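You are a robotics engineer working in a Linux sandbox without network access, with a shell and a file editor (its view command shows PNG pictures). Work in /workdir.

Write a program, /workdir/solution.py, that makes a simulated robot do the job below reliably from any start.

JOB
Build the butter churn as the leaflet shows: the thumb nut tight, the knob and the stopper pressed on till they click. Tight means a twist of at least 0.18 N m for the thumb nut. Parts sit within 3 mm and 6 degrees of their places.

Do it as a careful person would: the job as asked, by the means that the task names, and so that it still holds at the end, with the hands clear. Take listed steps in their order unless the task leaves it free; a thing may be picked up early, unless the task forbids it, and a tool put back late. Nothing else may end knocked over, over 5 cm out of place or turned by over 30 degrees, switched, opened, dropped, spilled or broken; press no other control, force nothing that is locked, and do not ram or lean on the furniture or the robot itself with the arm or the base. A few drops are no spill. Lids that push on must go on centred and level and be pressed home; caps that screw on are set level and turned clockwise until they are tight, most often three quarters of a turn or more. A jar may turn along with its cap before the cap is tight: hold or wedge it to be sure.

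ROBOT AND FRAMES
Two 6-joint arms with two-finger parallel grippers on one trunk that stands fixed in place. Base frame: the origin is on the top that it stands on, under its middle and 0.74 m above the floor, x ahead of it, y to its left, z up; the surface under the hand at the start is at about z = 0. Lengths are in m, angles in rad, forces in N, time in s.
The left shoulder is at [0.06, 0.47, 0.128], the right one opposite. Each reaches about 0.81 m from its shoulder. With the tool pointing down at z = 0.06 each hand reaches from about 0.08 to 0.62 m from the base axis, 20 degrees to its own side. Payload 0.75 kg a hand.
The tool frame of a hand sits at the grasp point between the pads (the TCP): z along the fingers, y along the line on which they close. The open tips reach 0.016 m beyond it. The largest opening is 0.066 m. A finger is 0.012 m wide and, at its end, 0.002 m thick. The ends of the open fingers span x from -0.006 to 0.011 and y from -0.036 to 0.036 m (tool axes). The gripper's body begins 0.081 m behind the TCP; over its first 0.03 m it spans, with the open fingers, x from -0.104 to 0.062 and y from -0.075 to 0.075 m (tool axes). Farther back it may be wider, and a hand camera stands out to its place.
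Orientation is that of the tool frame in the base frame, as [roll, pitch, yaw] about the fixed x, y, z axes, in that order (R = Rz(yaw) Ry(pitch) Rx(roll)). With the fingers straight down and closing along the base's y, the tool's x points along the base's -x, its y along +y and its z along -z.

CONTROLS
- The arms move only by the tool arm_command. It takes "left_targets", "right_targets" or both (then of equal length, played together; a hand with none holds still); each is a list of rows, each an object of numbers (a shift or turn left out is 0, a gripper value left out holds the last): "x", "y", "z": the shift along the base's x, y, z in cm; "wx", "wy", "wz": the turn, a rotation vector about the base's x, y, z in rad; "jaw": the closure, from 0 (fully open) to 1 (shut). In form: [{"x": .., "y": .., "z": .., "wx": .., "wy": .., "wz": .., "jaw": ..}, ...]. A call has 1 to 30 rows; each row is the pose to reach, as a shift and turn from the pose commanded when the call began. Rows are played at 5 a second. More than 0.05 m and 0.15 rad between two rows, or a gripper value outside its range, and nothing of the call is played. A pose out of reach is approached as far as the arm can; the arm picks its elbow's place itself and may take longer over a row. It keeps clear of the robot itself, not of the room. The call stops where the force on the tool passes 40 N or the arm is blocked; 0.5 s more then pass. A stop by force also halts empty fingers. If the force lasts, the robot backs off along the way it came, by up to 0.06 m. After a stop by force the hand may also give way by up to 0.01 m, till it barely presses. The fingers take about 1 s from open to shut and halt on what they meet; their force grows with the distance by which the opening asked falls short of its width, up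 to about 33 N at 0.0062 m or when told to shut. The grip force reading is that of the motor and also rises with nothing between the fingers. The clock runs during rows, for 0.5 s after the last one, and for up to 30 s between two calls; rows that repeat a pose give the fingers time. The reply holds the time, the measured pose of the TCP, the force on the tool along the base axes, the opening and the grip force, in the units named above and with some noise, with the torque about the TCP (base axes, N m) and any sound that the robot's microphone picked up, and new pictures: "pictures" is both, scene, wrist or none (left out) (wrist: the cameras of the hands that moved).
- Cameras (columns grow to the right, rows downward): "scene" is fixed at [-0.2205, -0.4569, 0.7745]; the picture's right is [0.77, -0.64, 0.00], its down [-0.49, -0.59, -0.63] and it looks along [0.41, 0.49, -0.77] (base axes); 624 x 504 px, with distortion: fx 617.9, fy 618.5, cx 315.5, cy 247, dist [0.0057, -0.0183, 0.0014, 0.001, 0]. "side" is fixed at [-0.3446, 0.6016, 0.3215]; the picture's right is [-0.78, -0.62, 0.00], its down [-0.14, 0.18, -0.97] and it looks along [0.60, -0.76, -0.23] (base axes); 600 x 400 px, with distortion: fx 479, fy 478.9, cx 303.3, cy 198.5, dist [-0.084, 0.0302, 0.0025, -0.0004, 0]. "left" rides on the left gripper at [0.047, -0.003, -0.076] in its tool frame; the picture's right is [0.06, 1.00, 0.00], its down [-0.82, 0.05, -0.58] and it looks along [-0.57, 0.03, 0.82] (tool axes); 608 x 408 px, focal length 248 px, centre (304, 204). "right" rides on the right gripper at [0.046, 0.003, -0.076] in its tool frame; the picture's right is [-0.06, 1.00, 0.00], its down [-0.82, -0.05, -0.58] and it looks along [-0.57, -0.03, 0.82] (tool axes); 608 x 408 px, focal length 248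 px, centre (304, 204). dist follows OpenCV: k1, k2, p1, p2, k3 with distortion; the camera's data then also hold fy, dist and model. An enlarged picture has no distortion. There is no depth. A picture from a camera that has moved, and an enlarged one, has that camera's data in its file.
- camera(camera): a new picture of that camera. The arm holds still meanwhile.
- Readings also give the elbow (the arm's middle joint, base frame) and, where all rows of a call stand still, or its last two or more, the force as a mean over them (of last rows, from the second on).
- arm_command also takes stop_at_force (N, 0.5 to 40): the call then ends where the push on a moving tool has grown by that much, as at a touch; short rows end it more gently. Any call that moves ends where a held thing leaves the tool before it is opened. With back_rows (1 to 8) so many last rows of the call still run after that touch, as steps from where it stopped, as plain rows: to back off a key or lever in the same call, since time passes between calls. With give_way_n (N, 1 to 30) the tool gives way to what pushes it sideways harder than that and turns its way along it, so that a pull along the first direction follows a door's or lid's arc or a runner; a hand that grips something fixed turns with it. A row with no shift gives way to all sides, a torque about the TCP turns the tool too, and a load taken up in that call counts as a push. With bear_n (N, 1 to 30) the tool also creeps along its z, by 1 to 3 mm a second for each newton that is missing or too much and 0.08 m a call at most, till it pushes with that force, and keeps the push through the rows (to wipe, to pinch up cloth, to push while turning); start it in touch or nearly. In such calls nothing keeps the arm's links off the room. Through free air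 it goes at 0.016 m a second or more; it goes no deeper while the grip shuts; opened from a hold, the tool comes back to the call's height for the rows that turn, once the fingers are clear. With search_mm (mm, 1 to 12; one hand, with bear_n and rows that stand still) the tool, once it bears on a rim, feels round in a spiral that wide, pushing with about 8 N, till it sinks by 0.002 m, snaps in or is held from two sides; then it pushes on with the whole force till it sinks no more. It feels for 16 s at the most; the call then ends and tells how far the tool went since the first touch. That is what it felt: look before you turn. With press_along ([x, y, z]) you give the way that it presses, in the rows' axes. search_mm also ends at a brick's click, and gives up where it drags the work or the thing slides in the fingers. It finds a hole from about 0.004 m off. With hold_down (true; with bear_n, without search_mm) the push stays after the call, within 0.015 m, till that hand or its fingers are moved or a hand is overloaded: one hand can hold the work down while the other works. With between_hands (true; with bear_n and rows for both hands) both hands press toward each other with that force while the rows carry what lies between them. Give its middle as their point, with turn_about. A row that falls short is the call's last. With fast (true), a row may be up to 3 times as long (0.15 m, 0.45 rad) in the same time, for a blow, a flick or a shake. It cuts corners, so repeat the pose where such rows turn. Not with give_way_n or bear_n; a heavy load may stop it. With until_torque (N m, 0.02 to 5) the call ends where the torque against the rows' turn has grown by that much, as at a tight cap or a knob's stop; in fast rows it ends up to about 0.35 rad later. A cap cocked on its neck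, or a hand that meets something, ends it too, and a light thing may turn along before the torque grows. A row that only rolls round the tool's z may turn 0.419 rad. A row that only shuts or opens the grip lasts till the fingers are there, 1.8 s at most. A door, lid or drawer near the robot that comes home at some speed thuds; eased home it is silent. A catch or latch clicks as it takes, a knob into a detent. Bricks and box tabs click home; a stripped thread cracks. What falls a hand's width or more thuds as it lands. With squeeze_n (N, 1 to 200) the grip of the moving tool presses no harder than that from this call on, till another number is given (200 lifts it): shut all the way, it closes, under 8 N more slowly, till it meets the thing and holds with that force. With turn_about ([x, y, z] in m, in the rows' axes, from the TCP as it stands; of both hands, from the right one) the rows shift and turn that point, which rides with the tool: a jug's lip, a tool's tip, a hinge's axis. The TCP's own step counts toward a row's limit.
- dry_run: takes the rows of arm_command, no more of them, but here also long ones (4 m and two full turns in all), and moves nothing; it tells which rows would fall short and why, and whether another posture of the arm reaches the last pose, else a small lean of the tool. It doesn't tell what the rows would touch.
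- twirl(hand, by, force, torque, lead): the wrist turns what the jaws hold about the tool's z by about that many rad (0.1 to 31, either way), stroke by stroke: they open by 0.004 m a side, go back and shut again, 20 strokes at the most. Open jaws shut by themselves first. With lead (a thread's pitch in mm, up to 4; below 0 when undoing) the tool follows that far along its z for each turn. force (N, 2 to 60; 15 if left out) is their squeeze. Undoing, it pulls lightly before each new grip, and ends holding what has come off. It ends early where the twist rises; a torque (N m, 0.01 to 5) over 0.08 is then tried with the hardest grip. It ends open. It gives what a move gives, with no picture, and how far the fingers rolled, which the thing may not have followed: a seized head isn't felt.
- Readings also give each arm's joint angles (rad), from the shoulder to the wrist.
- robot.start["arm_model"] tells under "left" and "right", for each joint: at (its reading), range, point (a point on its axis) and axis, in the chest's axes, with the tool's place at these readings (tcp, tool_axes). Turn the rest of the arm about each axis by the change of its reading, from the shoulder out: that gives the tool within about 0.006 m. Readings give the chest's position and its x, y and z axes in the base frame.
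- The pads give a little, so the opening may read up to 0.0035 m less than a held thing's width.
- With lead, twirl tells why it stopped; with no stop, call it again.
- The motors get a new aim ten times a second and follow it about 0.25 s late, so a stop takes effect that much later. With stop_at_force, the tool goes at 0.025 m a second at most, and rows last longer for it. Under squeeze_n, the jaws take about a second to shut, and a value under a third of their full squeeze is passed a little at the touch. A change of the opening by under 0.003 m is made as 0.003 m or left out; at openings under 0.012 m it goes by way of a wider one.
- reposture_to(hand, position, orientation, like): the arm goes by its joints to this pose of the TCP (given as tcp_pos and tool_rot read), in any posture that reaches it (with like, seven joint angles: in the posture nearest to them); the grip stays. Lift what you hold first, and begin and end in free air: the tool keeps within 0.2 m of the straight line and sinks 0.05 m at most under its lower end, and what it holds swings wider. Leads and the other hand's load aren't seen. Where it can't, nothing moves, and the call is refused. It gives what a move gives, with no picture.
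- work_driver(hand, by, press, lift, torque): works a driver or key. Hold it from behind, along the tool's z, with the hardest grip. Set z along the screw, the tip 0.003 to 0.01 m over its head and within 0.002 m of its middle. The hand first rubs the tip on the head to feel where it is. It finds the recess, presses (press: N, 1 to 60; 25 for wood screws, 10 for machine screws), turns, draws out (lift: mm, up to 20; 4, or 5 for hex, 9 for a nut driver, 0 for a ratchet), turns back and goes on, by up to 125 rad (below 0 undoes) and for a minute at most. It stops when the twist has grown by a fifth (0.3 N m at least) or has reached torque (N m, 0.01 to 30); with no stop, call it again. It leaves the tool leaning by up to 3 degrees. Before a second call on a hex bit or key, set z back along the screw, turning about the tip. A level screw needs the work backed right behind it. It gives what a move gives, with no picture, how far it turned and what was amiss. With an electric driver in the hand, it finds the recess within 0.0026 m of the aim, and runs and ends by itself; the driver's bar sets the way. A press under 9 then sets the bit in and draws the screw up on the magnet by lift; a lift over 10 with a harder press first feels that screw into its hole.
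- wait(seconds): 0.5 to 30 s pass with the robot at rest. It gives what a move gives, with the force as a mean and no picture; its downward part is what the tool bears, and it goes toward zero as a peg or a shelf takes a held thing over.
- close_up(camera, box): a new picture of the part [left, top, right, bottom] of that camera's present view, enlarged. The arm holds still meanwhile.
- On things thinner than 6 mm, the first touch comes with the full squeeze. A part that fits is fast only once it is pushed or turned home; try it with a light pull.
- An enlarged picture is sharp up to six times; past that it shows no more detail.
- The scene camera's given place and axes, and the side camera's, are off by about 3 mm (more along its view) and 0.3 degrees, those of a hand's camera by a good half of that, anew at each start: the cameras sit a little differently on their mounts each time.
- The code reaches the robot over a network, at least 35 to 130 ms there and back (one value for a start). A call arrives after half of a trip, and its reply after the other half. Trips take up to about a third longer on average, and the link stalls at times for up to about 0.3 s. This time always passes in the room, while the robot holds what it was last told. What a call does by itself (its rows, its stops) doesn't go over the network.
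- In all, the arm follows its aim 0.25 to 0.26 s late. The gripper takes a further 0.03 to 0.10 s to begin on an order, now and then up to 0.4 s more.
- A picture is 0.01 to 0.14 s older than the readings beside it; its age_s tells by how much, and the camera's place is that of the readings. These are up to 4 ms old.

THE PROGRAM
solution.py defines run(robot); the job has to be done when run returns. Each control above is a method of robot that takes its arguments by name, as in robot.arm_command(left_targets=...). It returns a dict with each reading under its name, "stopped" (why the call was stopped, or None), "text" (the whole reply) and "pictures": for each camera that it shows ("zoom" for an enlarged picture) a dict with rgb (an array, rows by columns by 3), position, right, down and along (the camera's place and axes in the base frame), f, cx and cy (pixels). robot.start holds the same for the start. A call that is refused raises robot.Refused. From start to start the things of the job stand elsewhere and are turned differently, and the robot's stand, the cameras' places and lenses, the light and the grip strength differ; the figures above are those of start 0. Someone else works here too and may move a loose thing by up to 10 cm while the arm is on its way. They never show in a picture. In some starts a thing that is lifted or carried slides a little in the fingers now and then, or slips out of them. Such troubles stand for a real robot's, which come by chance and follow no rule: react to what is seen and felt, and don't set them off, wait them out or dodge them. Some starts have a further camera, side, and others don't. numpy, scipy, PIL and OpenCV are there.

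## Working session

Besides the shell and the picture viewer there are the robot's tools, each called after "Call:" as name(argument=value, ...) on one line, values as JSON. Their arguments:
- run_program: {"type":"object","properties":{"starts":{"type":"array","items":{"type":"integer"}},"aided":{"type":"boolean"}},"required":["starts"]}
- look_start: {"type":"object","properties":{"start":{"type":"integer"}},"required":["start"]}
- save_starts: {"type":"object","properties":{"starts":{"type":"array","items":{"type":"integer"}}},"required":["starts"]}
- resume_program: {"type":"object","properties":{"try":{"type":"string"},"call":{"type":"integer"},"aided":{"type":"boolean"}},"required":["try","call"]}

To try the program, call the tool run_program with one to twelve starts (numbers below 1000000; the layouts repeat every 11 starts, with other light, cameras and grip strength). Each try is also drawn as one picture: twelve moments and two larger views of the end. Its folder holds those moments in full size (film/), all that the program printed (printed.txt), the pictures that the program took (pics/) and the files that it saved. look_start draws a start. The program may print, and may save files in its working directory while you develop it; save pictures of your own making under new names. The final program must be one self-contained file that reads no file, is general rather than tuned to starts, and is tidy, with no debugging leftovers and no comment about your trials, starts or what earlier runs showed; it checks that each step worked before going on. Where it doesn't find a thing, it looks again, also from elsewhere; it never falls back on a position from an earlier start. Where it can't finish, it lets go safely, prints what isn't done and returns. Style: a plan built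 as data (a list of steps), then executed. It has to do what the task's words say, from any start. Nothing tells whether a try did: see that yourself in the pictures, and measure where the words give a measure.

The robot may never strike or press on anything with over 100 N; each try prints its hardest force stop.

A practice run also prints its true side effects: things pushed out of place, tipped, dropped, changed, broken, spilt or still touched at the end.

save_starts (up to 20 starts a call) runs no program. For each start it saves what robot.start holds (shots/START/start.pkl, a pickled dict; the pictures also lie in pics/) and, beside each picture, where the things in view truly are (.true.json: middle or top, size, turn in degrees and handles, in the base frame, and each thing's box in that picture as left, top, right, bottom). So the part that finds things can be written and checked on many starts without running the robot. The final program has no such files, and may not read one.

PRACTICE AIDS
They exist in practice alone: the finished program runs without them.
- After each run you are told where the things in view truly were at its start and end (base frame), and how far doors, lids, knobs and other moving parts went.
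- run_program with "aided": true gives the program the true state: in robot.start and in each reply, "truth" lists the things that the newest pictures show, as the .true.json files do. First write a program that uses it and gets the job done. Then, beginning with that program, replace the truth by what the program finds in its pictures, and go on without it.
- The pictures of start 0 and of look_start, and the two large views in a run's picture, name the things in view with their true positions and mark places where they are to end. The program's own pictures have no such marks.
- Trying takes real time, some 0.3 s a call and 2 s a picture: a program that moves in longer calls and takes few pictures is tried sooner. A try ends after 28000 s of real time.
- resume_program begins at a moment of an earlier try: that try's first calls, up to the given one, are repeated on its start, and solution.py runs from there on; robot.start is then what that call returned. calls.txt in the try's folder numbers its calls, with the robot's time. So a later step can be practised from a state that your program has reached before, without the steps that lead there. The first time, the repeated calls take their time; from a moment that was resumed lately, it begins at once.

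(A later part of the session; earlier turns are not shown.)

```bash
cd /workdir && cat src/c_shapes.py src/d_parts.py src/e_vision.py
```

```text
# ---------------------------------------------------------------- shapes (in mm, foot at z = 0)

def hexagon(across_flats):
    angles = np.arange(6) * 60 * DEG + 30 * DEG
    return np.stack([np.cos(angles), np.sin(angles)], 1) * across_flats / np.sqrt(3)


def bar(start, end, width, angle=0.0):
    corners = np.array([[start, -width / 2], [end, -width / 2], [end, width / 2], [start, width / 2]])
    return corners @ turn(UP * angle)[:2, :2].T


def disc(radius, x=0.0, y=0.0):
    angles = np.arange(24) * 15 * DEG
    return np.stack([x + radius * np.cos(angles), y + radius * np.sin(angles)], 1)


class Shape:
    """A turned body, given by its outline in (radius, height), with upright prisms added and cut out.
    face holds the height and the radii of the circles by which it is best picked out from above; colour its
    ranges of hue, saturation and value; period the angle after which it repeats, if it isn't round."""

    GRID = 0.1 * MM

    def __init__(self, outline, face, colour=None, prisms=(), holes=(), period=None):
        self.outline = np.array(outline, float) * MM
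        self.prisms = [(np.array(p) * MM, low * MM, high * MM) for p, low, high in prisms]
        self.holes = [(np.array(p) * MM, low * MM, high * MM) for p, low, high in holes]
        self.face, self.face_radii = UP * face[0] * MM, np.array(face[1:]) * MM
        self.colour, self.period = colour, period
        self.height = max([self.outline[:, 1].max()] + [high for _, _, high in self.prisms])
        self.radius = max([self.outline[:, 0].max()] + [np.linalg.norm(p, axis=1).max() for p, _, _ in self.prisms])
        section = np.zeros((int(self.height / self.GRID) + 8, int(self.radius / self.GRID) + 8), np.uint8)
        cv2.fillPoly(section, [np.round(self.outline / self.GRID + [0, 3]).astype(np.int32)], 1)
        self.section = cv2.erode(section, np.ones((5, 5), np.uint8)).astype(bool)
        self.spacing = float(np.clip(self.radius / 22, 0.5 * MM, 2 * MM))
        self.creases = self.find_creases()

    @staticmethod
    def stroke(start, end, spacing):
        count = max(1, round(np.linalg.norm(end - start) / spacing))
        shares = (np.arange(count)[:, None] + 0.5) / count
        return np.hstack([start + shares * (end - start), np.tile(unit(end - start), (count, 1))])

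    def find_creases(self):
        """Points and directions along all the sharp edges."""
        runs = unit(np.roll(self.outline, -1, 0) - self.outline)
        edges = []
        for (radius, z), out, back in zip(self.outline, runs, np.roll(runs, 1, 0)):
            if radius > 0 and back[0] * out[1] - back[1] * out[0] > np.sin(20 * DEG):
                angles = np.linspace(0, 2 * np.pi, max(48, int(2 * np.pi * radius / self.spacing)), endpoint=False)
                c, s = np.cos(angles), np.sin(angles)
                edges.append(np.stack([radius * c, radius * s, z + 0 * c, -s, c, 0 * c], 1))
        for corners, low, high in self.prisms + self.holes:
            for a, b in zip(corners, np.roll(corners, -1, 0)):
                edges += [self.stroke(np.r_[a, z], np.r_[b, z], min(self.spacing, 0.7 * MM)) for z in (low, high)]
                if len(corners) <= 6:
                    edges.append(self.stroke(np.r_[a, low], np.r_[a, high], max(self.spacing, (high - low) / 30)))
        edges = np.vstack(edges)
        return edges[~self.contains(edges[:, :3])]

    def contours(self, eye):
        """Points and directions along the lines where the turned body curves out of sight."""
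        edges = [np.zeros((0, 6))]
        for a, b in zip(self.outline, np.roll(self.outline, -1, 0)):
            outward, upward = unit(np.array([b[1] - a[1], a[0] - b[0]]))
            if outward < 0.3:
                continue
            cosine = (outward * a[0] - upward * (eye[2] - a[1])) / (outward * np.hypot(*eye[:2]) + 1e-12)
            if abs(cosine) < 1:
                for angle in np.arctan2(eye[1], eye[0]) + np.array([-1, 1]) * np.arccos(cosine):
                    ends = [np.array([r * np.cos(angle), r * np.sin(angle), z]) for r, z in (a, b)]
                    edges.append(self.stroke(*ends, self.spacing / max(0.3, np.hypot(*unit(eye)[:2]))))
        return np.vstack(edges)

    @staticmethod
    def in_prism(points, corners, low, high, margin):
        sides = np.roll(corners, -1, 0) - corners
        normals = unit(np.stack([sides[:, 1], -sides[:, 0]], 1))
        inside = (points[:, 2] > low - margin) & (points[:, 2] < high + margin)
        inside[inside] = (points[inside, :2] @ normals.T < (corners * normals).sum(1) + margin).all(1)
        return inside

    def contains(self, points):
        radii = np.hypot(points[:, 0], points[:, 1])
        near = (radii < self.radius) & (points[:, 2] > 0) & (points[:, 2] < self.height)
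        points = points[near]
        inside = self.section[(points[:, 2] / self.GRID + 3.5).astype(int), (radii[near] / self.GRID + 0.5).astype(int)]
        for prism in self.prisms:
            inside |= self.in_prism(points, *prism, -0.15 * MM)
        for hole in self.holes:
            inside &= ~self.in_prism(points, *hole, 0.15 * MM)
        near[near] = inside
        return near

    def hides(self, points, eye):
        """Which of the points this body hides from the eye, both in its own frame."""
        rays = unit(eye - points)
        rise = np.where(np.abs(rays[:, 2]) < 0.05, 0.05, rays[:, 2])
        ends = np.sort((np.array([0, self.height]) - points[:, 2:]) / rise[:, None], 1)
        closest = -(points[:, :2] * rays[:, :2]).sum(1) / ((rays[:, :2] ** 2).sum(1) + 1e-9)
        chord = self.radius / (np.hypot(rays[:, 0], rays[:, 1]) + 1e-9)
        first = np.maximum(np.maximum(ends[:, 0], closest - chord), 0)
        last = np.maximum(np.minimum(ends[:, 1], closest + chord), first)
        depths = first[:, None] + (last - first)[:, None] * np.linspace(0.02, 1, 70) ** 1.6
        probes = points[:, None] + depths[..., None] * rays[:, None]
        return self.contains(probes.reshape(-1, 3)).reshape(len(points), -1).any(1)

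    def edges(self, eye):
        edges = np.vstack([self.creases, self.contours(eye)])
        return edges[~self.hides(edges[:, :3], eye)]

    def likeness(self, rgb):
        """Which of these colours could be this body's."""
        hue, saturation, value = np.moveaxis(cv2.cvtColor(np.float32(rgb) / 255, cv2.COLOR_RGB2HSV), -1, 0)
        if self.colour is None:
            return np.ones_like(hue)
        (first, last), (palest, fullest), (darkest, brightest) = self.colour
        return np.float32(((hue - first) % 360 <= last - first) & (saturation >= palest) & (saturation <= fullest)
                          & (value >= darkest) & (value <= brightest))


def ring(bore, radius, height, outer=0.6, inner=0.5):
    return [(bore + inner, 0), (radius - outer, 0), (radius, outer), (radius, height - outer), (radius - outer, height),
            (bore + inner, height), (bore, height - inner), (bore, inner)]


GREY = ((0, 360), (0, 0.25), (0.15, 1))
SHAPES = {
    "pot": Shape([(0, 0), (70, 0), (70, 11.5), (67, 14.5), (52, 14.5), (52, 110), (52.25, 115.6), (50.1, 115.6),
                  (50.1, 18), (10.6, 18), (10.6, 36), (6.2, 36), (5.2, 35), (5.2, 18), (0, 18)], (115.6, 52.25, 50.1)),
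    "shaft": Shape([(0, 18), (10, 18), (10, 22), (3, 22), (3, 153), (2, 154), (0, 154)], (125,), GREY,
                   [(hexagon(12), 22, 125), (hexagon(8), 125, 136)], period=60 * DEG),
    "dasher": Shape([(0, 0), (13.1, 0), (13.1, 23), (12.1, 24), (0, 24)], (23.5, 13, 6.7), ((22, 52), (0.15, 0.68), (0.2, 1)),
                    [(bar(12, 37, 5.5, k * 60 * DEG), 0, 12.5) for k in range(6)], [(hexagon(12.8), 0, 24)], 60 * DEG),
    "spacer": Shape(ring(7.3, 12, 14), (14, 11.9, 7.4), ((190, 245), (0.28, 1), (0.08, 1))),
    "lid": Shape([(10.4, 0), (47, 0), (49, 2), (49, 9), (56, 9), (56, 15), (54, 17), (17, 17), (17, 26.8), (15.8, 28),
                  (11.4, 28), (10.4, 27)], (15, 56), ((8, 36), (0.3, 0.9), (0.12, 1)),
                 holes=[(disc(9.2, 34.6), 0, 17)], period=360 * DEG),
    "bush": Shape([(7.3, 0), (8.9, 0), (9.9, 1), (9.9, 12), (15, 12), (15, 19.4), (14.4, 20), (7.3, 20)], (20, 15, 7.3),
                  ((0, 360), (0, 0.25), (0.3, 1))),
    "stopper": Shape([(0, 0), (7, 0), (8.5, 1.5), (8.5, 10), (12, 10), (12, 22.5), (10.5, 24), (0, 24)], (22.5, 12),
                     ((100, 150), (0.33, 1), (0.08, 1))),
    "crank": Shape([(0, 0), (11, 0), (11, 11.4), (10.4, 12), (0, 12)], (12, 11, 4.5), ((-15, 14), (0.42, 1), (0.12, 1)),
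                   [([(7, -7.5), (62, -7.5), (65, -4.5), (65, 4.5), (62, 7.5), (7, 7.5), (6.9, 0)], 2, 10),
                    (disc(3, 57.5), 10, 23.5)], [(hexagon(8.6), 0, 12)], 360 * DEG),
    "washer": Shape(ring(3.5, 11, 3, 0.5), (2.7, 11, 3.7), GREY),
    "nut": Shape([(3.3, 0), (7.6, 0), (7.6, 4), (14.4, 4), (14.4, 15), (3.3, 15)], (15, 14.4, 3.3),
                 ((32, 58), (0.5, 1), (0.15, 1))),
    "knob": Shape([(0, 0), (8.6, 0), (8.6, 7.5), (11.5, 23), (10.6, 30), (8.3, 34), (0, 34)], (27, 11.2),
                  ((0, 360), (0, 0.4), (0, 0.38))),
}


class Fingers:
    """The two fingers at an opening, in the tool's frame: their outline and its sharp stretches."""

    OUTLINE = np.array([(8.3, 0, 16), (-1.3, 0, 16), (-30, 7, -72), (0, 90, -80), (23, 60, -40), (23, 30, -40),
                        (16.5, 21, -26), (8.3, 1.8, 16)]) * MM
    LINES = np.array([[(8.3, 0, 15.9), (-1.3, 0, 15.9)], [(-1.3, 0, 16), (-22.8, 5.3, -50)],
                      [(8.3, 1.8, 16), (14.5, 15.7, -15)]]) * MM
    face = np.zeros(3)

    def __init__(self, opening):
        self.outlines = [(self.OUTLINE + [0, opening / 2, 0]) * [1, side, 1] for side in (1, -1)]
        self.lines = np.vstack([(self.LINES + [0, opening / 2, 0]) * [1, side, 1] for side in (1, -1)])

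    def edges(self, eye):
        return np.vstack([Shape.stroke(start, end, 0.7 * MM) for start, end in self.lines])


# ---------------------------------------------------------------- pictures

class View:
    """A picture with its camera; things are given by their poses in the camera's frame."""

    def __init__(self, picture):
        self.rgb = picture["rgb"]
        axes = np.stack([picture["right"], picture["down"], picture["along"]], 1)
        self.given = pose(picture["position"], Rotation.from_matrix(axes).as_matrix())
        self.focal = np.array([picture["f"], picture.get("fy", picture["f"])])
        self.centre = np.array([picture["cx"], picture["cy"]]) - 0.5
        self.distortion = np.array(picture.get("dist", np.zeros(5)), float)
        self.size = np.array(self.rgb.shape[1::-1])
        self.free = np.ones(self.rgb.shape[:2], np.uint8)
        self.image = 16 * np.sqrt(self.rgb.astype(np.float32) + 4)
        self.tensor = gradient_tensor(self.image, 0.9)
        self.layer_sets = {}
        self.faint = max(0.7, 2.0 * float(np.sqrt(np.median(self.tensor[..., 0] + self.tensor[..., 2]))))

    def project(self, points):
        flat = points[..., :2] / np.maximum(points[..., 2:], 1e-3)
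        if self.distortion.any():
            k1, k2, p1, p2, k3 = self.distortion[:5]
            x, y = np.clip(flat[..., 0], -1.5, 1.5), np.clip(flat[..., 1], -1.5, 1.5)
            r2 = x * x + y * y
            radial = 1 + r2 * (k1 + r2 * (k2 + r2 * k3))
            flat = np.stack([x * radial + 2 * p1 * x * y + p2 * (r2 + 2 * x * x),
                             y * radial + p1 * (r2 + 2 * y * y) + 2 * p2 * x * y], -1)
        return flat * self.focal + self.centre

    def cover(self, outlines):
        """Leaves out what lies behind these outlines."""
        polygons = [np.round(self.project(outline)).astype(np.int32) for outline in outlines]
        for polygon in polygons:
            cv2.fillPoly(self.free, [polygon], 0)
        cv2.polylines(self.free, polygons, True, 0, int(4 + self.focal[0] / 120))

    def shows(self, pixels):
        inside = ((pixels > 2) & (pixels < self.size - 3)).all(-1)
        cells = np.clip(np.round(pixels), 0, self.size - 1).astype(int)
        return inside & (self.free[cells[..., 1], cells[..., 0]] > 0)

    def sample(self, layer, pixels):
        pixels = pixels.astype(np.float32)
        return cv2.remap(layer, pixels[..., 0], pixels[..., 1], cv2.INTER_LINEAR, borderMode=cv2.BORDER_REPLICATE)

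    def edge_strength(self, pixels, normals):
        """The contrast across lines with these normals, less the contrast along them."""
        xx, xy, yy = np.moveaxis(self.sample(self.tensor, pixels), -1, 0)
        across = normals[..., 0] ** 2 * xx + 2 * normals[..., 0] * normals[..., 1] * xy + normals[..., 1] ** 2 * yy
        return np.sqrt(np.maximum(across - 3 * (xx + yy - across), 0))

    def layers(self, size):
        """For each of 18 directions, the clearest edge across it in a square round each pixel, with a border."""
        if size not in self.layer_sets:
            layers = []
            for strength in directed_strengths(self.tensor):
                layer = np.where(self.free > 0, strength / (strength + 2 * self.faint), np.float32(0.25))
                layers.append(np.pad(cv2.dilate(layer, np.ones((size, size), np.uint8)), 1, constant_values=0.25))
            self.layer_sets[size] = np.array(layers)
        return self.layer_sets[size]


def directed_strengths(tensor):
    xx, xy, yy = np.moveaxis(tensor, -1, 0)
    for angle in np.arange(18) * 10 * DEG:
        across = np.float32(np.cos(angle) ** 2 * xx + np.sin(2 * angle) * xy + np.sin(angle) ** 2 * yy)
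        yield np.sqrt(np.maximum(across - 3 * (xx + yy - across), 0))


def gradient_tensor(image, blur):
    smooth = cv2.GaussianBlur(image, (0, 0), blur)
    dx, dy = (cv2.Scharr(smooth, cv2.CV_32F, *order) / 32 for order in ((1, 0), (0, 1)))
    return np.stack([(dx * dx).mean(-1), (dx * dy).mean(-1), (dy * dy).mean(-1)], -1)


def visible_edges(shape, placed, blinds=()):
    """The edges of a shape that the camera can see past the blinds, a list of (shape, pose)."""
    edges = shape.edges(inverse(placed)[:3, 3])
    for blind, where in blinds:
        if len(edges):
            edges = edges[~blind.hides(apply(inverse(where) @ placed, edges[:, :3]), inverse(where)[:3, 3])]
    return edges


def trace(view, edges, placed):
    """Pixels and normals of the edges in a view, and which of them it shows."""
    points = apply(placed, edges[:, :3])
    pixels = view.project(points)
    along = view.project(points + 1e-4 * edges[:, 3:] @ placed[:3, :3].T) - pixels
    length = np.linalg.norm(along, axis=1) * points[:, 2] / view.focal[0] / 1e-4
    return pixels, unit(along[:, ::-1] * [1, -1]), view.shows(pixels) & (length > 0.15) & (points[:, 2] > 0.01)


def edge_matches(view, edges, placed, pivot, reach):
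    """For each edge point the picture's edges along its normal, and how it moves with the pose's six freedoms."""
    pixels, normals, shown = trace(view, edges, placed)
    pixels, normals, points = pixels[shown], normals[shown], edges[shown, :3]
    if len(points) < 8:
        return None
    offsets = np.arange(-np.ceil(reach), np.ceil(reach) + 0.1, 0.5)
    probes = pixels[:, None] + offsets[:, None] * normals[:, None]
    strength = view.edge_strength(probes, normals[:, None]) * view.shows(probes)
    before, middle, after = strength[:, :-2], strength[:, 1:-1], strength[:, 2:]
    peaks = np.where((middle > before) & (middle >= after), middle, 0)
    peaks *= peaks > 0.25 * cv2.dilate(peaks, np.ones((1, 9), np.uint8))
    best = np.argsort(-peaks, 1)[:, :5]
    places = offsets[1:-1] + 0.25 * (before - after) / np.minimum(before - 2 * middle + after, -1e-6)
    peaks, places = np.take_along_axis(peaks, best, 1), np.take_along_axis(places, best, 1)
    moves = [np.tile(axis, (len(points), 1)) for axis in np.eye(3)] + [np.cross(axis, points - pivot) for axis in np.eye(3)]
    slopes = [((view.project(apply(placed, points + 1e-5 * move)) - pixels) * normals).sum(1) / 1e-5 for move in moves]
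    return np.where(peaks > 0, places, 0), peaks ** 2 / (peaks ** 2 + view.faint ** 2), np.stack(slopes, 1)


class Fit:
    """A pose, the share of the shape's edges in view that the picture bears out, their number, and their share of all."""

    def __init__(self, placed, score=0.0, count=0, share=0.0):
        self.pose, self.score, self.count, self.share = placed, score, count, share


def refine(view, shape, guess, doubt, reach=4.0, blinds=(), prior=None, pivot=None):
    """Moves a shape till its edges lie on the picture's. doubt holds the spreads (x, y, z and three turns about
    the pivot) by which it may differ from the prior pose; reach is how many pixels off the guess may be."""
    prior = guess if prior is None else prior
    pivot = shape.face if pivot is None else pivot
    stiffness = np.diag(1 / np.square(doubt))
    millimetre = MM * view.focal[0] / max(apply(guess, pivot)[2], 0.02)
    finest = max(0.7, 0.1 * millimetre)
    placed = guess
    for lap, spreads in enumerate((np.geomspace(max(reach / 2, 1.7 * finest), 1.7 * finest, 8),
                                   finest * np.array([1.7, 1.4, 1.2, 1.2]), [finest] * 4)):
        if lap < 2:
            edges = visible_edges(shape, placed, blinds)
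        matches = edge_matches(view, edges, placed, pivot, 2.5 * spreads[0] + 1)
        if matches is None:
            return Fit(guess)
        places, strengths, slopes = matches
        back = inverse(placed) @ prior
        pull = np.r_[apply(back, pivot) - pivot, turn_vector(back[:3, :3])]
        step = np.zeros(6)
        for spread in spreads:
            weights = strengths * np.exp(-0.5 * ((places - (slopes @ step)[:, None]) / spread) ** 2)
            score = float(weights.max(1).mean())
            weights *= strengths / (weights.sum(1, keepdims=True) + 0.15)
            weights *= min(1.0, 80 / len(places)) / (spread ** 2 + (0.25 * millimetre) ** 2)
            step = np.linalg.solve(slopes.T @ (weights.sum(1)[:, None] * slopes) + stiffness,
                                   slopes.T @ (weights * places).sum(1) + stiffness @ pull)
        placed = placed @ pose(pivot + step[:3], turn(step[3:])) @ pose(-pivot)
    return Fit(placed, score, len(places), len(places) / len(edges))


def face_matches(view, shape, guess, span, slack, keep):
    """Looks over the plane of a shape's face for its circles and colour, up to span from the guess and slack
    nearer or farther; gives the likeliest poses."""
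    middle, radius = apply(guess, shape.face), shape.face_radii[0]
    distance = np.linalg.norm(middle)
    cell = max(min(radius / 22, 0.8 * MM), 0.7 * distance / view.focal[0], span / 280)
    steps = int(slack / distance * radius / cell + 0.5)
    scales = 1 + np.arange(-steps, steps + 1) * cell / radius
    border, half = int(radius * scales[-1] / cell) + 2, int(span / cell)
    ticks = np.arange(-half - border, half + border + 1) * cell
    pixels = view.project(apply(guess, np.stack([*np.meshgrid(ticks, ticks), np.zeros((len(ticks),) * 2)], -1) + shape.face))
    image = view.sample(cv2.GaussianBlur(view.image, (0, 0), max(0.3, 0.4 * cell * view.focal[0] / distance)), pixels)
    shown = cv2.erode(np.float32(view.shows(pixels)), np.ones((3, 3), np.uint8))
    width = 2 * half + 1
    scores = np.zeros((len(scales), width, width), np.float32)
    for angle, strength in zip(np.arange(18) * 10 * DEG, directed_strengths(gradient_tensor(image, 0.8))):
        layer = np.float32(shown * strength / (strength + 2.5 * view.faint) + 0.12 * (1 - shown))
        spokes = np.outer(np.r_[shape.face_radii, -shape.face_radii], [np.cos(angle), np.sin(angle)]) / cell
        for score, scale in zip(scores, scales):
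            for column, row in np.round(spokes * scale).astype(int) + border:
                score += layer[row:row + width, column:column + width]
    band = np.zeros((2 * border + 1,) * 2, np.float32)
    cv2.circle(band, (border, border), int(0.8 * radius / cell), 1.0, 1)
    likeness = cv2.filter2D(shown * shape.likeness(image ** 2 / 256 - 4) + 0.5 * (1 - shown), -1, band / band.sum())
    scores *= 0.1 + likeness[border:-border, border:-border]
    found = []
    for _ in range(keep):
        index, row, column = np.unravel_index(scores.argmax(), scores.shape)
        seen = apply(guess, shape.face + [(column - half) * cell, (row - half) * cell, 0])
        found.append((shifted(guess, seen / scales[index] - middle), shifted(guess, seen - middle)))
        gap = 3 if span < 30 * MM else int(min(radius, 8 * MM) / cell)
        scores[:, max(row - gap, 0):row + gap + 1, max(column - gap, 0):column + gap + 1] = 0
    return found


def slide(view, shape, placed, span, spin, blinds, keep):
    """Shifts a shape sideways and turns it about its axis; gives the fits whose edges match best."""
    scale = view.focal[0] / max(apply(placed, UP * shape.height)[2], 0.03)
    step = max(min(span / 12, 1.5 * MM), 1.5 / scale, 0.25 * MM)
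    layers = view.layers(2 * int(step * scale / 2) + 1)
    ticks = np.arange(-int(span / step), int(span / step) + 1) * step
    shifts = np.stack([*np.meshgrid(ticks, ticks), np.zeros((len(ticks),) * 2)], -1).reshape(-1, 3) @ placed[:3, :3].T
    notch = np.clip(1.3 * step / shape.radius, 1.5 * DEG, 5 * DEG)
    notches = int(min(spin, shape.period / 2) / notch + 0.5) if shape.period else 0
    angles = np.arange(-notches, notches + 1) * notch
    scores = np.zeros((len(angles), len(shifts)))
    for index, angle in enumerate(angles):
        if index % 7 == 0:
            edges = visible_edges(shape, spun(placed, angles[index:index + 7].mean()), blinds)
            edges = edges[::1 + len(edges) // 400]
        _, normals, shown = trace(view, edges, spun(placed, angle))
        pixels = view.project(apply(spun(placed, angle), edges[shown, :3])[:, None] + shifts)
        cells = np.clip(pixels + 1.5, 0, view.size + 1).astype(int)
        bins = np.round(np.arctan2(normals[shown, 1], normals[shown, 0]) / (10 * DEG)).astype(int) % 18
        scores[index] = layers[bins[:, None], cells[..., 1], cells[..., 0]].sum(0) / (shown.sum() + 10)
    scores = scores.reshape(len(angles), len(ticks), len(ticks))
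    found = []
    for _ in range(keep):
        index, row, column = np.unravel_index(scores.argmax(), scores.shape)
        found.append(Fit(spun(shifted(placed, shifts[row * len(ticks) + column]), angles[index]), scores.max()))
        scores[np.abs(angles - angles[index]) < 4.5 * notch, max(row - 2, 0):row + 3, max(column - 2, 0):column + 3] = 0
    return found


def edge_search(view, shape, guess, span, blinds, keep):
    """Slides a shape over a wide area, tile by tile; gives the likeliest poses."""
    tiles = int(np.ceil(span / (30 * MM)))
    ticks = (2 * np.arange(tiles) + 1 - tiles) * span / tiles
    fits = [fit for x in ticks for y in ticks for fit in slide(view, shape, guess @ pose([x, y, 0]), span / tiles, 0, blinds, 2)]
    return [fit.pose for fit in sorted(fits, key=lambda fit: -fit.score)[:keep]]


def colour_share(view, shape, placed):
    """How much of what shows of a shape's face has its colour."""
    pixels = view.project(apply(placed, np.c_[disc(0.8 * shape.face_radii[0]), np.zeros(24)] + shape.face))
    shown = view.shows(pixels)
    return shape.likeness(view.sample(view.rgb, pixels[None]))[0, shown].sum() / max(shown.sum(), 6)


def locate(view, shape, guess, span, slack, tilt, spin=0.0, blinds=(), keep=3):
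    """Fits of a shape up to span beside the guess, slack above or below it, tilt and spin away, the best first."""
    if span <= 8 * MM:
        starts = [(fit.pose, guess) for fit in slide(view, shape, guess, span, spin, blinds, keep) + [Fit(guess)]]
    else:
        if len(shape.face_radii):
            starts = [pair for pair in face_matches(view, shape, guess, span, slack, keep) if colour_share(view, shape, pair[0]) > 0.4]
        else:
            starts = [(start, start) for start in edge_search(view, shape, guess, span, blinds, keep)]
        if shape.period:
            starts = [(slide(view, shape, start, 1.5 * MM, spin, blinds, 1)[0].pose, prior) for start, prior in starts]
    doubt = [span / 2, span / 2, slack / 2, tilt, tilt, np.clip(spin / 2, 0.005, 0.1)]
    lever = 0.5 * shape.height * tilt + slack * shape.radius / guess[2, 3]
    fits = [refine(view, shape, start, doubt, 4 + view.focal[0] * lever / start[2, 3], blinds, pose(prior[:3, 3], start[:3, :3]))
            for start, prior in starts]
    return sorted(fits, key=lambda fit: -fit.score)
```

```bash
cd /workdir && cat src/f_hand.py src/g_plan.py src/h_bench.py
```

```text
# ---------------------------------------------------------------- hands and things

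OFFSET_DOUBT = np.array([0.7, 0.7, 0.7, 3.0, 2.0, 3.0]) * DEG
FINGER_BALLS = np.array([(3, 1, 11, 6), (1, 4, -6, 11), (-2, 9, -30, 19), (-4, 12, -60, 25)]) * MM
BODY_BALLS = np.array([(0, 50, -98, 27), (0, -50, -98, 27), (0, 0, -110, 35), (44, 0, -90, 22), (-50, 0, -103, 24),
                       (-84, 0, -103, 24), (0, 0, -155, 42), (0, 0, -200, 45)]) * MM


class Snapshot:
    """A hand camera's frame at a past moment; it follows what is learnt about the joints' offsets."""

    def __init__(self, hand):
        self.hand, self.joints = hand, hand.joints

    @property
    def pose(self):
        return self.hand.chain.forward(self.joints + self.hand.offsets) @ inverse(self.hand.mount)


class Thing:
    """A part, known in the frame of the snapshot that showed it or of the hand that holds it.
    foot is the height at which it stands, stay the number of times it has moved."""

    def __init__(self, name, foot):
        self.name, self.shape, self.foot = name, SHAPES[name.split()[-1]], foot
        self.frame = self.local = None
        self.stay = 0

    @property
    def pose(self):
        placed = self.frame.pose @ self.local
        return placed if isinstance(self.frame, Hand) else upright(placed, self.shape.face)

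    @property
    def centre(self):
        return apply(self.pose, self.shape.face)

    def place(self, frame, placed):
        self.frame, self.local = frame, inverse(frame.pose) @ placed

    def surroundings(self, margin, lowest=0.0):
        """Points on a cylinder round the thing, from a height up."""
        circle = disc(self.shape.radius + margin)
        return apply(self.pose, [(x, y, z) for x, y in circle for z in (lowest, self.shape.height + margin / 2)])


class Hand(Arm):
    """An arm with its gripper and camera. mount is the tool's pose in the camera's frame."""

    def __init__(self, link, side):
        super().__init__(link, side)
        view = View(link.robot.start["pictures"][side])
        self.given_mount = inverse(view.given) @ self.pose
        self.mount = refine(view, Fingers(self.opening), self.given_mount, [2 * MM] * 3 + [0.004] * 3, 16).pose
        self.focal, self.size = view.focal[0], view.size
        self.sightings = []
        self.held = None

    def box_round(self, points):
        points = apply(self.mount @ inverse(self.pose), points)
        pixels = np.clip(points[:, :2] / np.maximum(points[:, 2:], 1e-3) * self.focal + self.size / 2, 0, self.size)
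        size = self.size * np.clip((np.ptp(pixels, axis=0) / self.size).max(), 1 / 6, 1)
        corner = np.clip((pixels.min(0) + pixels.max(0) - size) / 2, 0, self.size - size)
        return [int(value) for value in np.r_[corner, corner + size]]

    def look(self, points=None):
        """A new view, enlarged as far as still shows these points."""
        box = None if points is None else self.box_round(points)
        if box is None or box[2] - box[0] > 0.85 * self.size[0]:
            view = View(self.link.call("camera", camera=self.side)["pictures"][self.side])
        else:
            view = View(self.link.call("close_up", camera=self.side, box=box)["pictures"]["zoom"])
        joints = self.chain.solve(view.given @ self.given_mount, self.joints)
        self.joints = self.joints if joints is None else joints
        view.frame = Snapshot(self)
        view.cover([apply(self.mount, outline) for outline in Fingers(self.opening).outlines])
        return view

    def note(self, thing):
        """Learns from a thing that was just seen standing at its height."""
        self.sightings.append((thing.frame.joints, thing.local, thing.shape, thing.foot, (thing.name, thing.stay)))
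        del self.sightings[:-60]
        self.calibrate()

    def calibrate(self):
        """Finds the joint offsets with which the sightings stand upright, at their heights and each in one place."""
        stays = sorted({sighting[-1] for sighting in self.sightings})
        places = np.zeros((len(stays), 2))
        for outlier in (np.inf, 10, 4, 3):
            stiffness = np.r_[OFFSET_DOUBT ** -2, np.full(places.size, 1e-3)]
            normal, pull = np.diag(stiffness), stiffness * np.r_[self.offsets, np.zeros(places.size)]
            for joints, local, shape, foot, stay in self.sightings:
                index = stays.index(stay)
                tool, jacobian = self.chain.forward(joints + self.offsets, True)
                camera = tool @ inverse(self.mount)
                point, axis = apply(camera @ local, shape.face), (camera @ local)[:3, 2]
                slopes = np.zeros((5, len(pull)))
                slopes[:3, :6] = jacobian[:3] + np.cross(jacobian[3:].T, point - tool[:3, 3]).T
                slopes[3:, :6] = np.cross(jacobian[3:].T, axis).T[:2]
                slopes[:2, 6 + 2 * index:8 + 2 * index] = -np.eye(2)
                ray, distance = unit(point - camera[:3, 3]), np.linalg.norm(point - camera[:3, 3])
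                blur = (0.1 * MM + 0.0007 * distance) / max([*shape.face_radii, 6 * MM])
                weights = np.eye(5) / (2 * blur + 0.2 * DEG)
                weights[:3, :3] = ((np.eye(3) - np.outer(ray, ray)) / (0.7 * MM + 0.003 * distance)
                                   + np.outer(ray, ray) / (0.8 * MM + (blur + 0.003) * distance))
                error = weights @ np.r_[point - np.r_[places[index], foot + shape.face[2]], axis[:2]]
                slopes = weights @ slopes
                trust = 1 / (1 + error @ error / outlier ** 2)
                normal += trust * slopes.T @ slopes
                pull += trust * slopes.T @ error
            step = np.linalg.solve(normal, -pull)
            self.offsets = self.offsets + step[:6]
            places += step[6:].reshape(-1, 2)

    def balls(self, joints=None, opening=None):
        """Centres and radii of balls that fill the hand, its forearm and what it holds."""
        joints = (self.joints if joints is None else joints) + self.offsets
        finger = FINGER_BALLS + [0, (self.opening if opening is None else opening) / 2, 0, 0]
        balls = np.vstack([finger, finger * [1, -1, 1, 1], BODY_BALLS])
        if self.held:
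            creases = self.held.shape.creases
            points = apply(self.held.local, np.vstack([creases[::len(creases) // 40, :3], np.zeros(3)]))
            balls = np.vstack([balls, np.c_[points, np.full(len(points), 2 * MM)]])
        balls[:, :3] = apply(self.chain.forward(joints), balls[:, :3])
        forearm = np.linspace(self.chain.joint_point(joints, 2), self.chain.joint_point(joints, 4), 7)
        return np.vstack([balls, np.c_[forearm, np.full(7, 35 * MM)]])


# ---------------------------------------------------------------- the plan (lengths in mm, angles in degrees)

@dataclass(frozen=True)
class Grip:
    """How a part is taken: the height of the fingertips over its foot, its width there, the leans of the hand
    in order of choice, and, if they matter, the hand's possible yaws and its best one from the part's heading."""
    tips: float
    width: float
    leans: tuple = (18, 24, 12, 6, 0, -10)
    yaws: tuple = ()
    facing: float = None
    squeeze: float = 20
    pad: float = 2.5


@dataclass(frozen=True)
class Shift:
    """The pot is slid by its rim, if need be, to within the x and y where both hands reach it well."""
    part: str
    hand: str
    low: tuple
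    high: tuple


@dataclass(frozen=True)
class Step:
    """A part goes to its seat in the frame of another. Heights count from the seat: at each gate a close fit
    begins, at release the part is let go. The hand first stands aside to see its guide."""
    part: str
    hand: str
    grip: Grip
    onto: str
    seat: tuple
    gates: tuple
    release: float = 1.0
    aside: float = 25.0
    keyed: bool = False
    guide: str = ""
    heading: float = None
    finish: str = ""


ACROSS_FLATS = tuple(range(30, 360, 60))
DASHER = Grip(15.5, 26.2, yaws=ACROSS_FLATS)
PLAN = [
    Shift("pot", "right", (193, -66), (232, -5)),
    Step("shaft", "right", Grip(100, 12, (0, 5, 10), ACROSS_FLATS), "pot", (0, 0, 18), (18,), aside=0),
    Step("lower dasher", "left", DASHER, "shaft", (0, 0, 22), (103,), release=35, aside=45, keyed=True),
    Step("spacer", "right", Grip(4, 24), "shaft", (0, 0, 46), (79,), release=22),
    Step("upper dasher", "left", DASHER, "shaft", (0, 0, 60), (65,), release=3, aside=45, keyed=True),
    Step("lid", "left", Grip(19.5, 34, (20, 25, 15), tuple(range(0, 360, 10)), 50), "pot", (0, 0, 107), (8.6,), aside=0,
         guide="shaft", heading=45),
    Step("bush", "right", Grip(13, 30), "shaft", (0, 0, 105), (20, 12)),
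    Step("stopper", "left", Grip(14, 24, squeeze=33), "lid", (34.6, 0, 7), (10,), finish="press"),
    Step("crank", "right", Grip(3, 22, (15, 22, 28, 10), (-20, -10, 0, 10, 20), 5), "shaft", (0, 0, 125), (11,), keyed=True),
    Step("washer", "right", Grip(-2, 22), "shaft", (0, 0, 137), (17,), release=7),
    Step("nut", "right", Grip(5.5, 28.8, (0,), pad=0.5), "shaft", (0, 0, 140), (14,), aside=10, finish="screw"),
    Step("knob", "right", Grip(14, 23, squeeze=33), "crank", (57.5, 0, 10), (13.5,), finish="press"),
]

# The heights at which the parts stand at first; the plainest to see come first.
FEET = {"lid": 4, "lower dasher": 4, "upper dasher": 4, "stopper": 4, "nut": 4, "crank": 4, "bush": 4, "spacer": 4,
        "knob": 4, "shaft": 4, "washer": 14, "pot": 0}

# Where a hand looks from, as x and the distance to its own side.
TRAY_LOOKOUTS = [(150, 240), (250, 280), (190, 150), (200, 360), (280, 130), (270, 380)]
POT_LOOKOUTS = [(200, 50), (230, 130), (230, -40), (290, 40), (170, 170)]
LOOKOUT_HEIGHT = 225
REST = (200, 300, 240)


# ---------------------------------------------------------------- finding things and moving among them

LEAST_SCORE = {"shaft": 0.3, "washer": 0.42}
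CLEARANCE = 15 * MM


def fence_gap(balls):
    """How far the balls stay from the slanted space at the back, where the leaflet stands."""
    x, y, z, radius = np.moveaxis(balls, -1, 0)
    return np.max([(0.33 + 0.5 * z - x) / np.hypot(1, 0.5), np.abs(y + 0.05) - 0.26, z - 0.27], 0) - radius


def thing_gap(balls, thing):
    foot = thing.pose[:3, 3]
    radial = np.linalg.norm(balls[..., :2] - foot[:2], axis=-1) - thing.shape.radius
    above = balls[..., 2] - foot[2] - thing.shape.height
    return np.where((radial > 0) & (above > 0), np.hypot(radial, above), np.maximum(radial, above)) - balls[..., 3]


class Bench:
    """The hands, the things, and the stack of those that are built together."""

    def __init__(self, robot):
        self.link = Link(robot)
        self.hands = {side: Hand(self.link, side) for side in ("left", "right")}
        self.things = {name: Thing(name, foot * MM) for name, foot in FEET.items()}
        self.stack = [self.things["pot"]]
        self.holders = []

    def other(self, hand):
        return self.hands["left" if hand.side == "right" else "right"]

    def standing(self):
        return [thing for thing in self.things.values() if isinstance(thing.frame, Snapshot)]

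    def gaps(self, hand, path, spared=(), opening=None):
        """For each obstacle, how far the hand stays from it at each point of a path."""
        balls = np.array([hand.balls(joints, opening) for joints in path])
        theirs = self.other(hand).balls()
        between = np.linalg.norm(balls[..., None, :3] - theirs[:, :3], axis=-1) - balls[..., None, 3] - theirs[:, 3]
        gaps = [fence_gap(balls), between.min(-1), balls[..., 2] - balls[..., 3] + 10 * MM]
        return np.array(gaps + [thing_gap(balls, thing) for thing in self.standing() if thing not in spared]).min(-1)

    def route(self, hand, goal, opening):
        """The lowest clear way to a pose: straight up, across, and straight down."""
        origin = hand.pose
        for level in (0, 0.08, 0.14, 0.2, 0.24, 0.28, 0.32):
            rise, drop = max(level - origin[2, 3], 0), max(level - goal[2, 3], 0)
            over = hand.solve(shifted(goal, UP * drop))
            if over is None or level and not rise + drop:
                continue
            try:
                path = hand.line(shifted(origin, UP * rise), 30 * MM) if rise else [hand.joints]
                path += hand.arc(path[-1], over) + (hand.line(goal, 25 * MM, over) if drop else [])
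            except Setback:
                continue
            gaps = self.gaps(hand, [hand.joints] + path, opening=max(opening or 0, hand.opening))
            if (gaps.min(1) > np.minimum(CLEARANCE, gaps[:, [0, -1]].min(1)) - 3 * MM).all() and hand.permits(path):
                return path
        raise Setback(f"the {hand.side} hand has no clear way to {np.round(goal[:3, 3], 3)}")

    def travel(self, hand, goal, opening=None):
        if not hand.follow(self.route(hand, goal, opening), opening):
            raise Setback(f"the {hand.side} arm was stopped on its way: {self.link.reading['stopped']}")

    def stand_at(self, hand, x, side, z):
        position = np.array([x, side if hand.side == "left" else -side, z]) * MM
        if hand.held:
            position[2] += hand.held.local[2, 3]
        self.travel(hand, pose(position, hand_rotation(0, 12 * DEG)), None if hand.held else WIDEST)

    def rest(self, hand):
        if np.linalg.norm(np.abs(hand.pose[:3, 3]) - np.array(REST) * MM) > 30 * MM:
            self.stand_at(hand, *REST)

    def blinds(self, view, thing):
        """What may hide a thing in a view."""
        camera = inverse(view.frame.pose)
        others = [other for other in self.stack if other.frame and (thing in self.stack or other.name == "pot")]
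        return [(other.shape, camera @ other.pose) for other in others + [view.frame.hand.held] if other and other is not thing]

    def match(self, view, thing, guess, span, slack, tilt, spin):
        """The best fit of a thing near a guess in the base frame."""
        blinds = [] if thing is view.frame.hand.held else self.blinds(view, thing)
        fits = locate(view, thing.shape, inverse(view.frame.pose) @ guess, span, slack, tilt, spin, blinds)
        return max(fits, key=lambda fit: fit.score * fit.count / (fit.count + 15), default=Fit(guess))

    @staticmethod
    def holds_up(thing, fit):
        return fit.score > LEAST_SCORE.get(thing.name, 0.45) and fit.count > 25

    def see(self, view, thing, span, slack, tilt, spin=0.0, alone=False):
        """Finds a thing again near where it was; tells whether it is there."""
        fit = self.match(view, thing, thing.pose, span, slack, tilt, spin)
        if not self.holds_up(thing, fit):
            return False
        if alone or thing is view.frame.hand.held:
            thing.place(view.frame if alone else thing.frame, view.frame.pose @ fit.pose)
        else:
            self.shift_with(thing, view.frame, view.frame.pose @ fit.pose)
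        return True

    def sight(self, hand, thing, span, spin=0.0):
        """Looks anew at a standing thing and learns from it; tells whether it is there."""
        before = thing.centre
        view = hand.look(thing.surroundings(min(span, 15 * MM), max(thing.shape.face[2] - 70 * MM, 0)))
        if not self.see(view, thing, span, 8 * MM, 2 * DEG, spin):
            return False
        self.see(view, thing, 2 * MM, 8 * MM, 3 * DEG, min(spin, 6 * DEG))
        thing.stay += np.linalg.norm((thing.centre - before)[:2]) > 25 * MM
        hand.note(thing)
        return True

    def is_free(self, thing, placed):
        """Whether no other known thing stands at this place."""
        places = self.holders + [other.pose[:3, 3] for other in self.standing() if other is not thing and other not in self.stack[1:]]
        return all(np.linalg.norm((placed[:3, 3] - place)[:2]) > 20 * MM for place in places)

    def pick_out(self, hand, overview, thing):
        """Looks closer at the likeliest places of a thing in a wide view; tells whether it is at one of them."""
        camera = overview.frame.pose
        middle = pose([*(hand.pose[:2, 3] + [0.02, 0]), thing.foot], np.eye(3) if thing.local is None else thing.pose[:3, :3])
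        fits = locate(overview, thing.shape, inverse(camera) @ middle, 0.16, 6 * MM, 2 * DEG, np.pi, self.blinds(overview, thing), 6)
        tried, best = [], None
        for fit in sorted(fits, key=lambda fit: -fit.score * fit.share):
            placed = upright(camera @ fit.pose, thing.shape.face)
            if fit.score < 0.22 or fit.share < 0.4 or not self.is_free(thing, placed) or len(tried) == 3:
                continue
            if any(np.linalg.norm(placed[:3, 3] - place) < 10 * MM for place in tried):
                continue
            tried.append(placed[:3, 3])
            trial = Thing(thing.name, thing.foot)
            trial.place(overview.frame, placed)
            view = hand.look(trial.surroundings(8 * MM))
            closer = self.match(view, thing, placed, 4 * MM, 16 * MM, 3 * DEG, np.pi if thing.shape.radius < 20 * MM else 8 * DEG)
            if self.holds_up(thing, closer) and (best is None or closer.score > best[0].score):
                best = closer, view.frame
                if closer.score > LEAST_SCORE.get(thing.name, 0.45) + 0.2:
                    break
        if best:
            self.shift_with(thing, best[1], best[1].pose @ best[0].pose)
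            thing.stay += 1
            hand.note(thing)
        return best is not None

    def shift_with(self, thing, frame, placed):
        """Sets a thing's pose; if it is in the stack, the whole stack goes along."""
        if thing in self.stack and thing.frame:
            shift = apply(placed, thing.shape.face) - thing.centre
            for member in self.stack:
                member.place(frame, shifted(member.pose, shift))
        thing.place(frame, placed)

    def search(self, hand, things, lookouts):
        """Goes from one lookout to the next till all these things are found."""
        self.rest(self.other(hand))
        for lookout in lookouts:
            try:
                self.stand_at(hand, *lookout, LOOKOUT_HEIGHT)
            except Setback:
                continue
            overview = hand.look()
            things = [thing for thing in things if not self.pick_out(hand, overview, thing)]
            if not things:
                return
        raise Setback("not found: " + ", ".join(thing.name for thing in things))

    def survey(self, hand):
        """Finds the loose parts that are this hand's to build in."""
        names = [step.part for step in PLAN if step.hand == hand.side and isinstance(step, Step)]
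        loose = [thing for thing in self.things.values() if thing.name in names and thing not in self.stack]
        for thing in loose:
            thing.frame = thing.local = None
        self.search(hand, loose, TRAY_LOOKOUTS)
```

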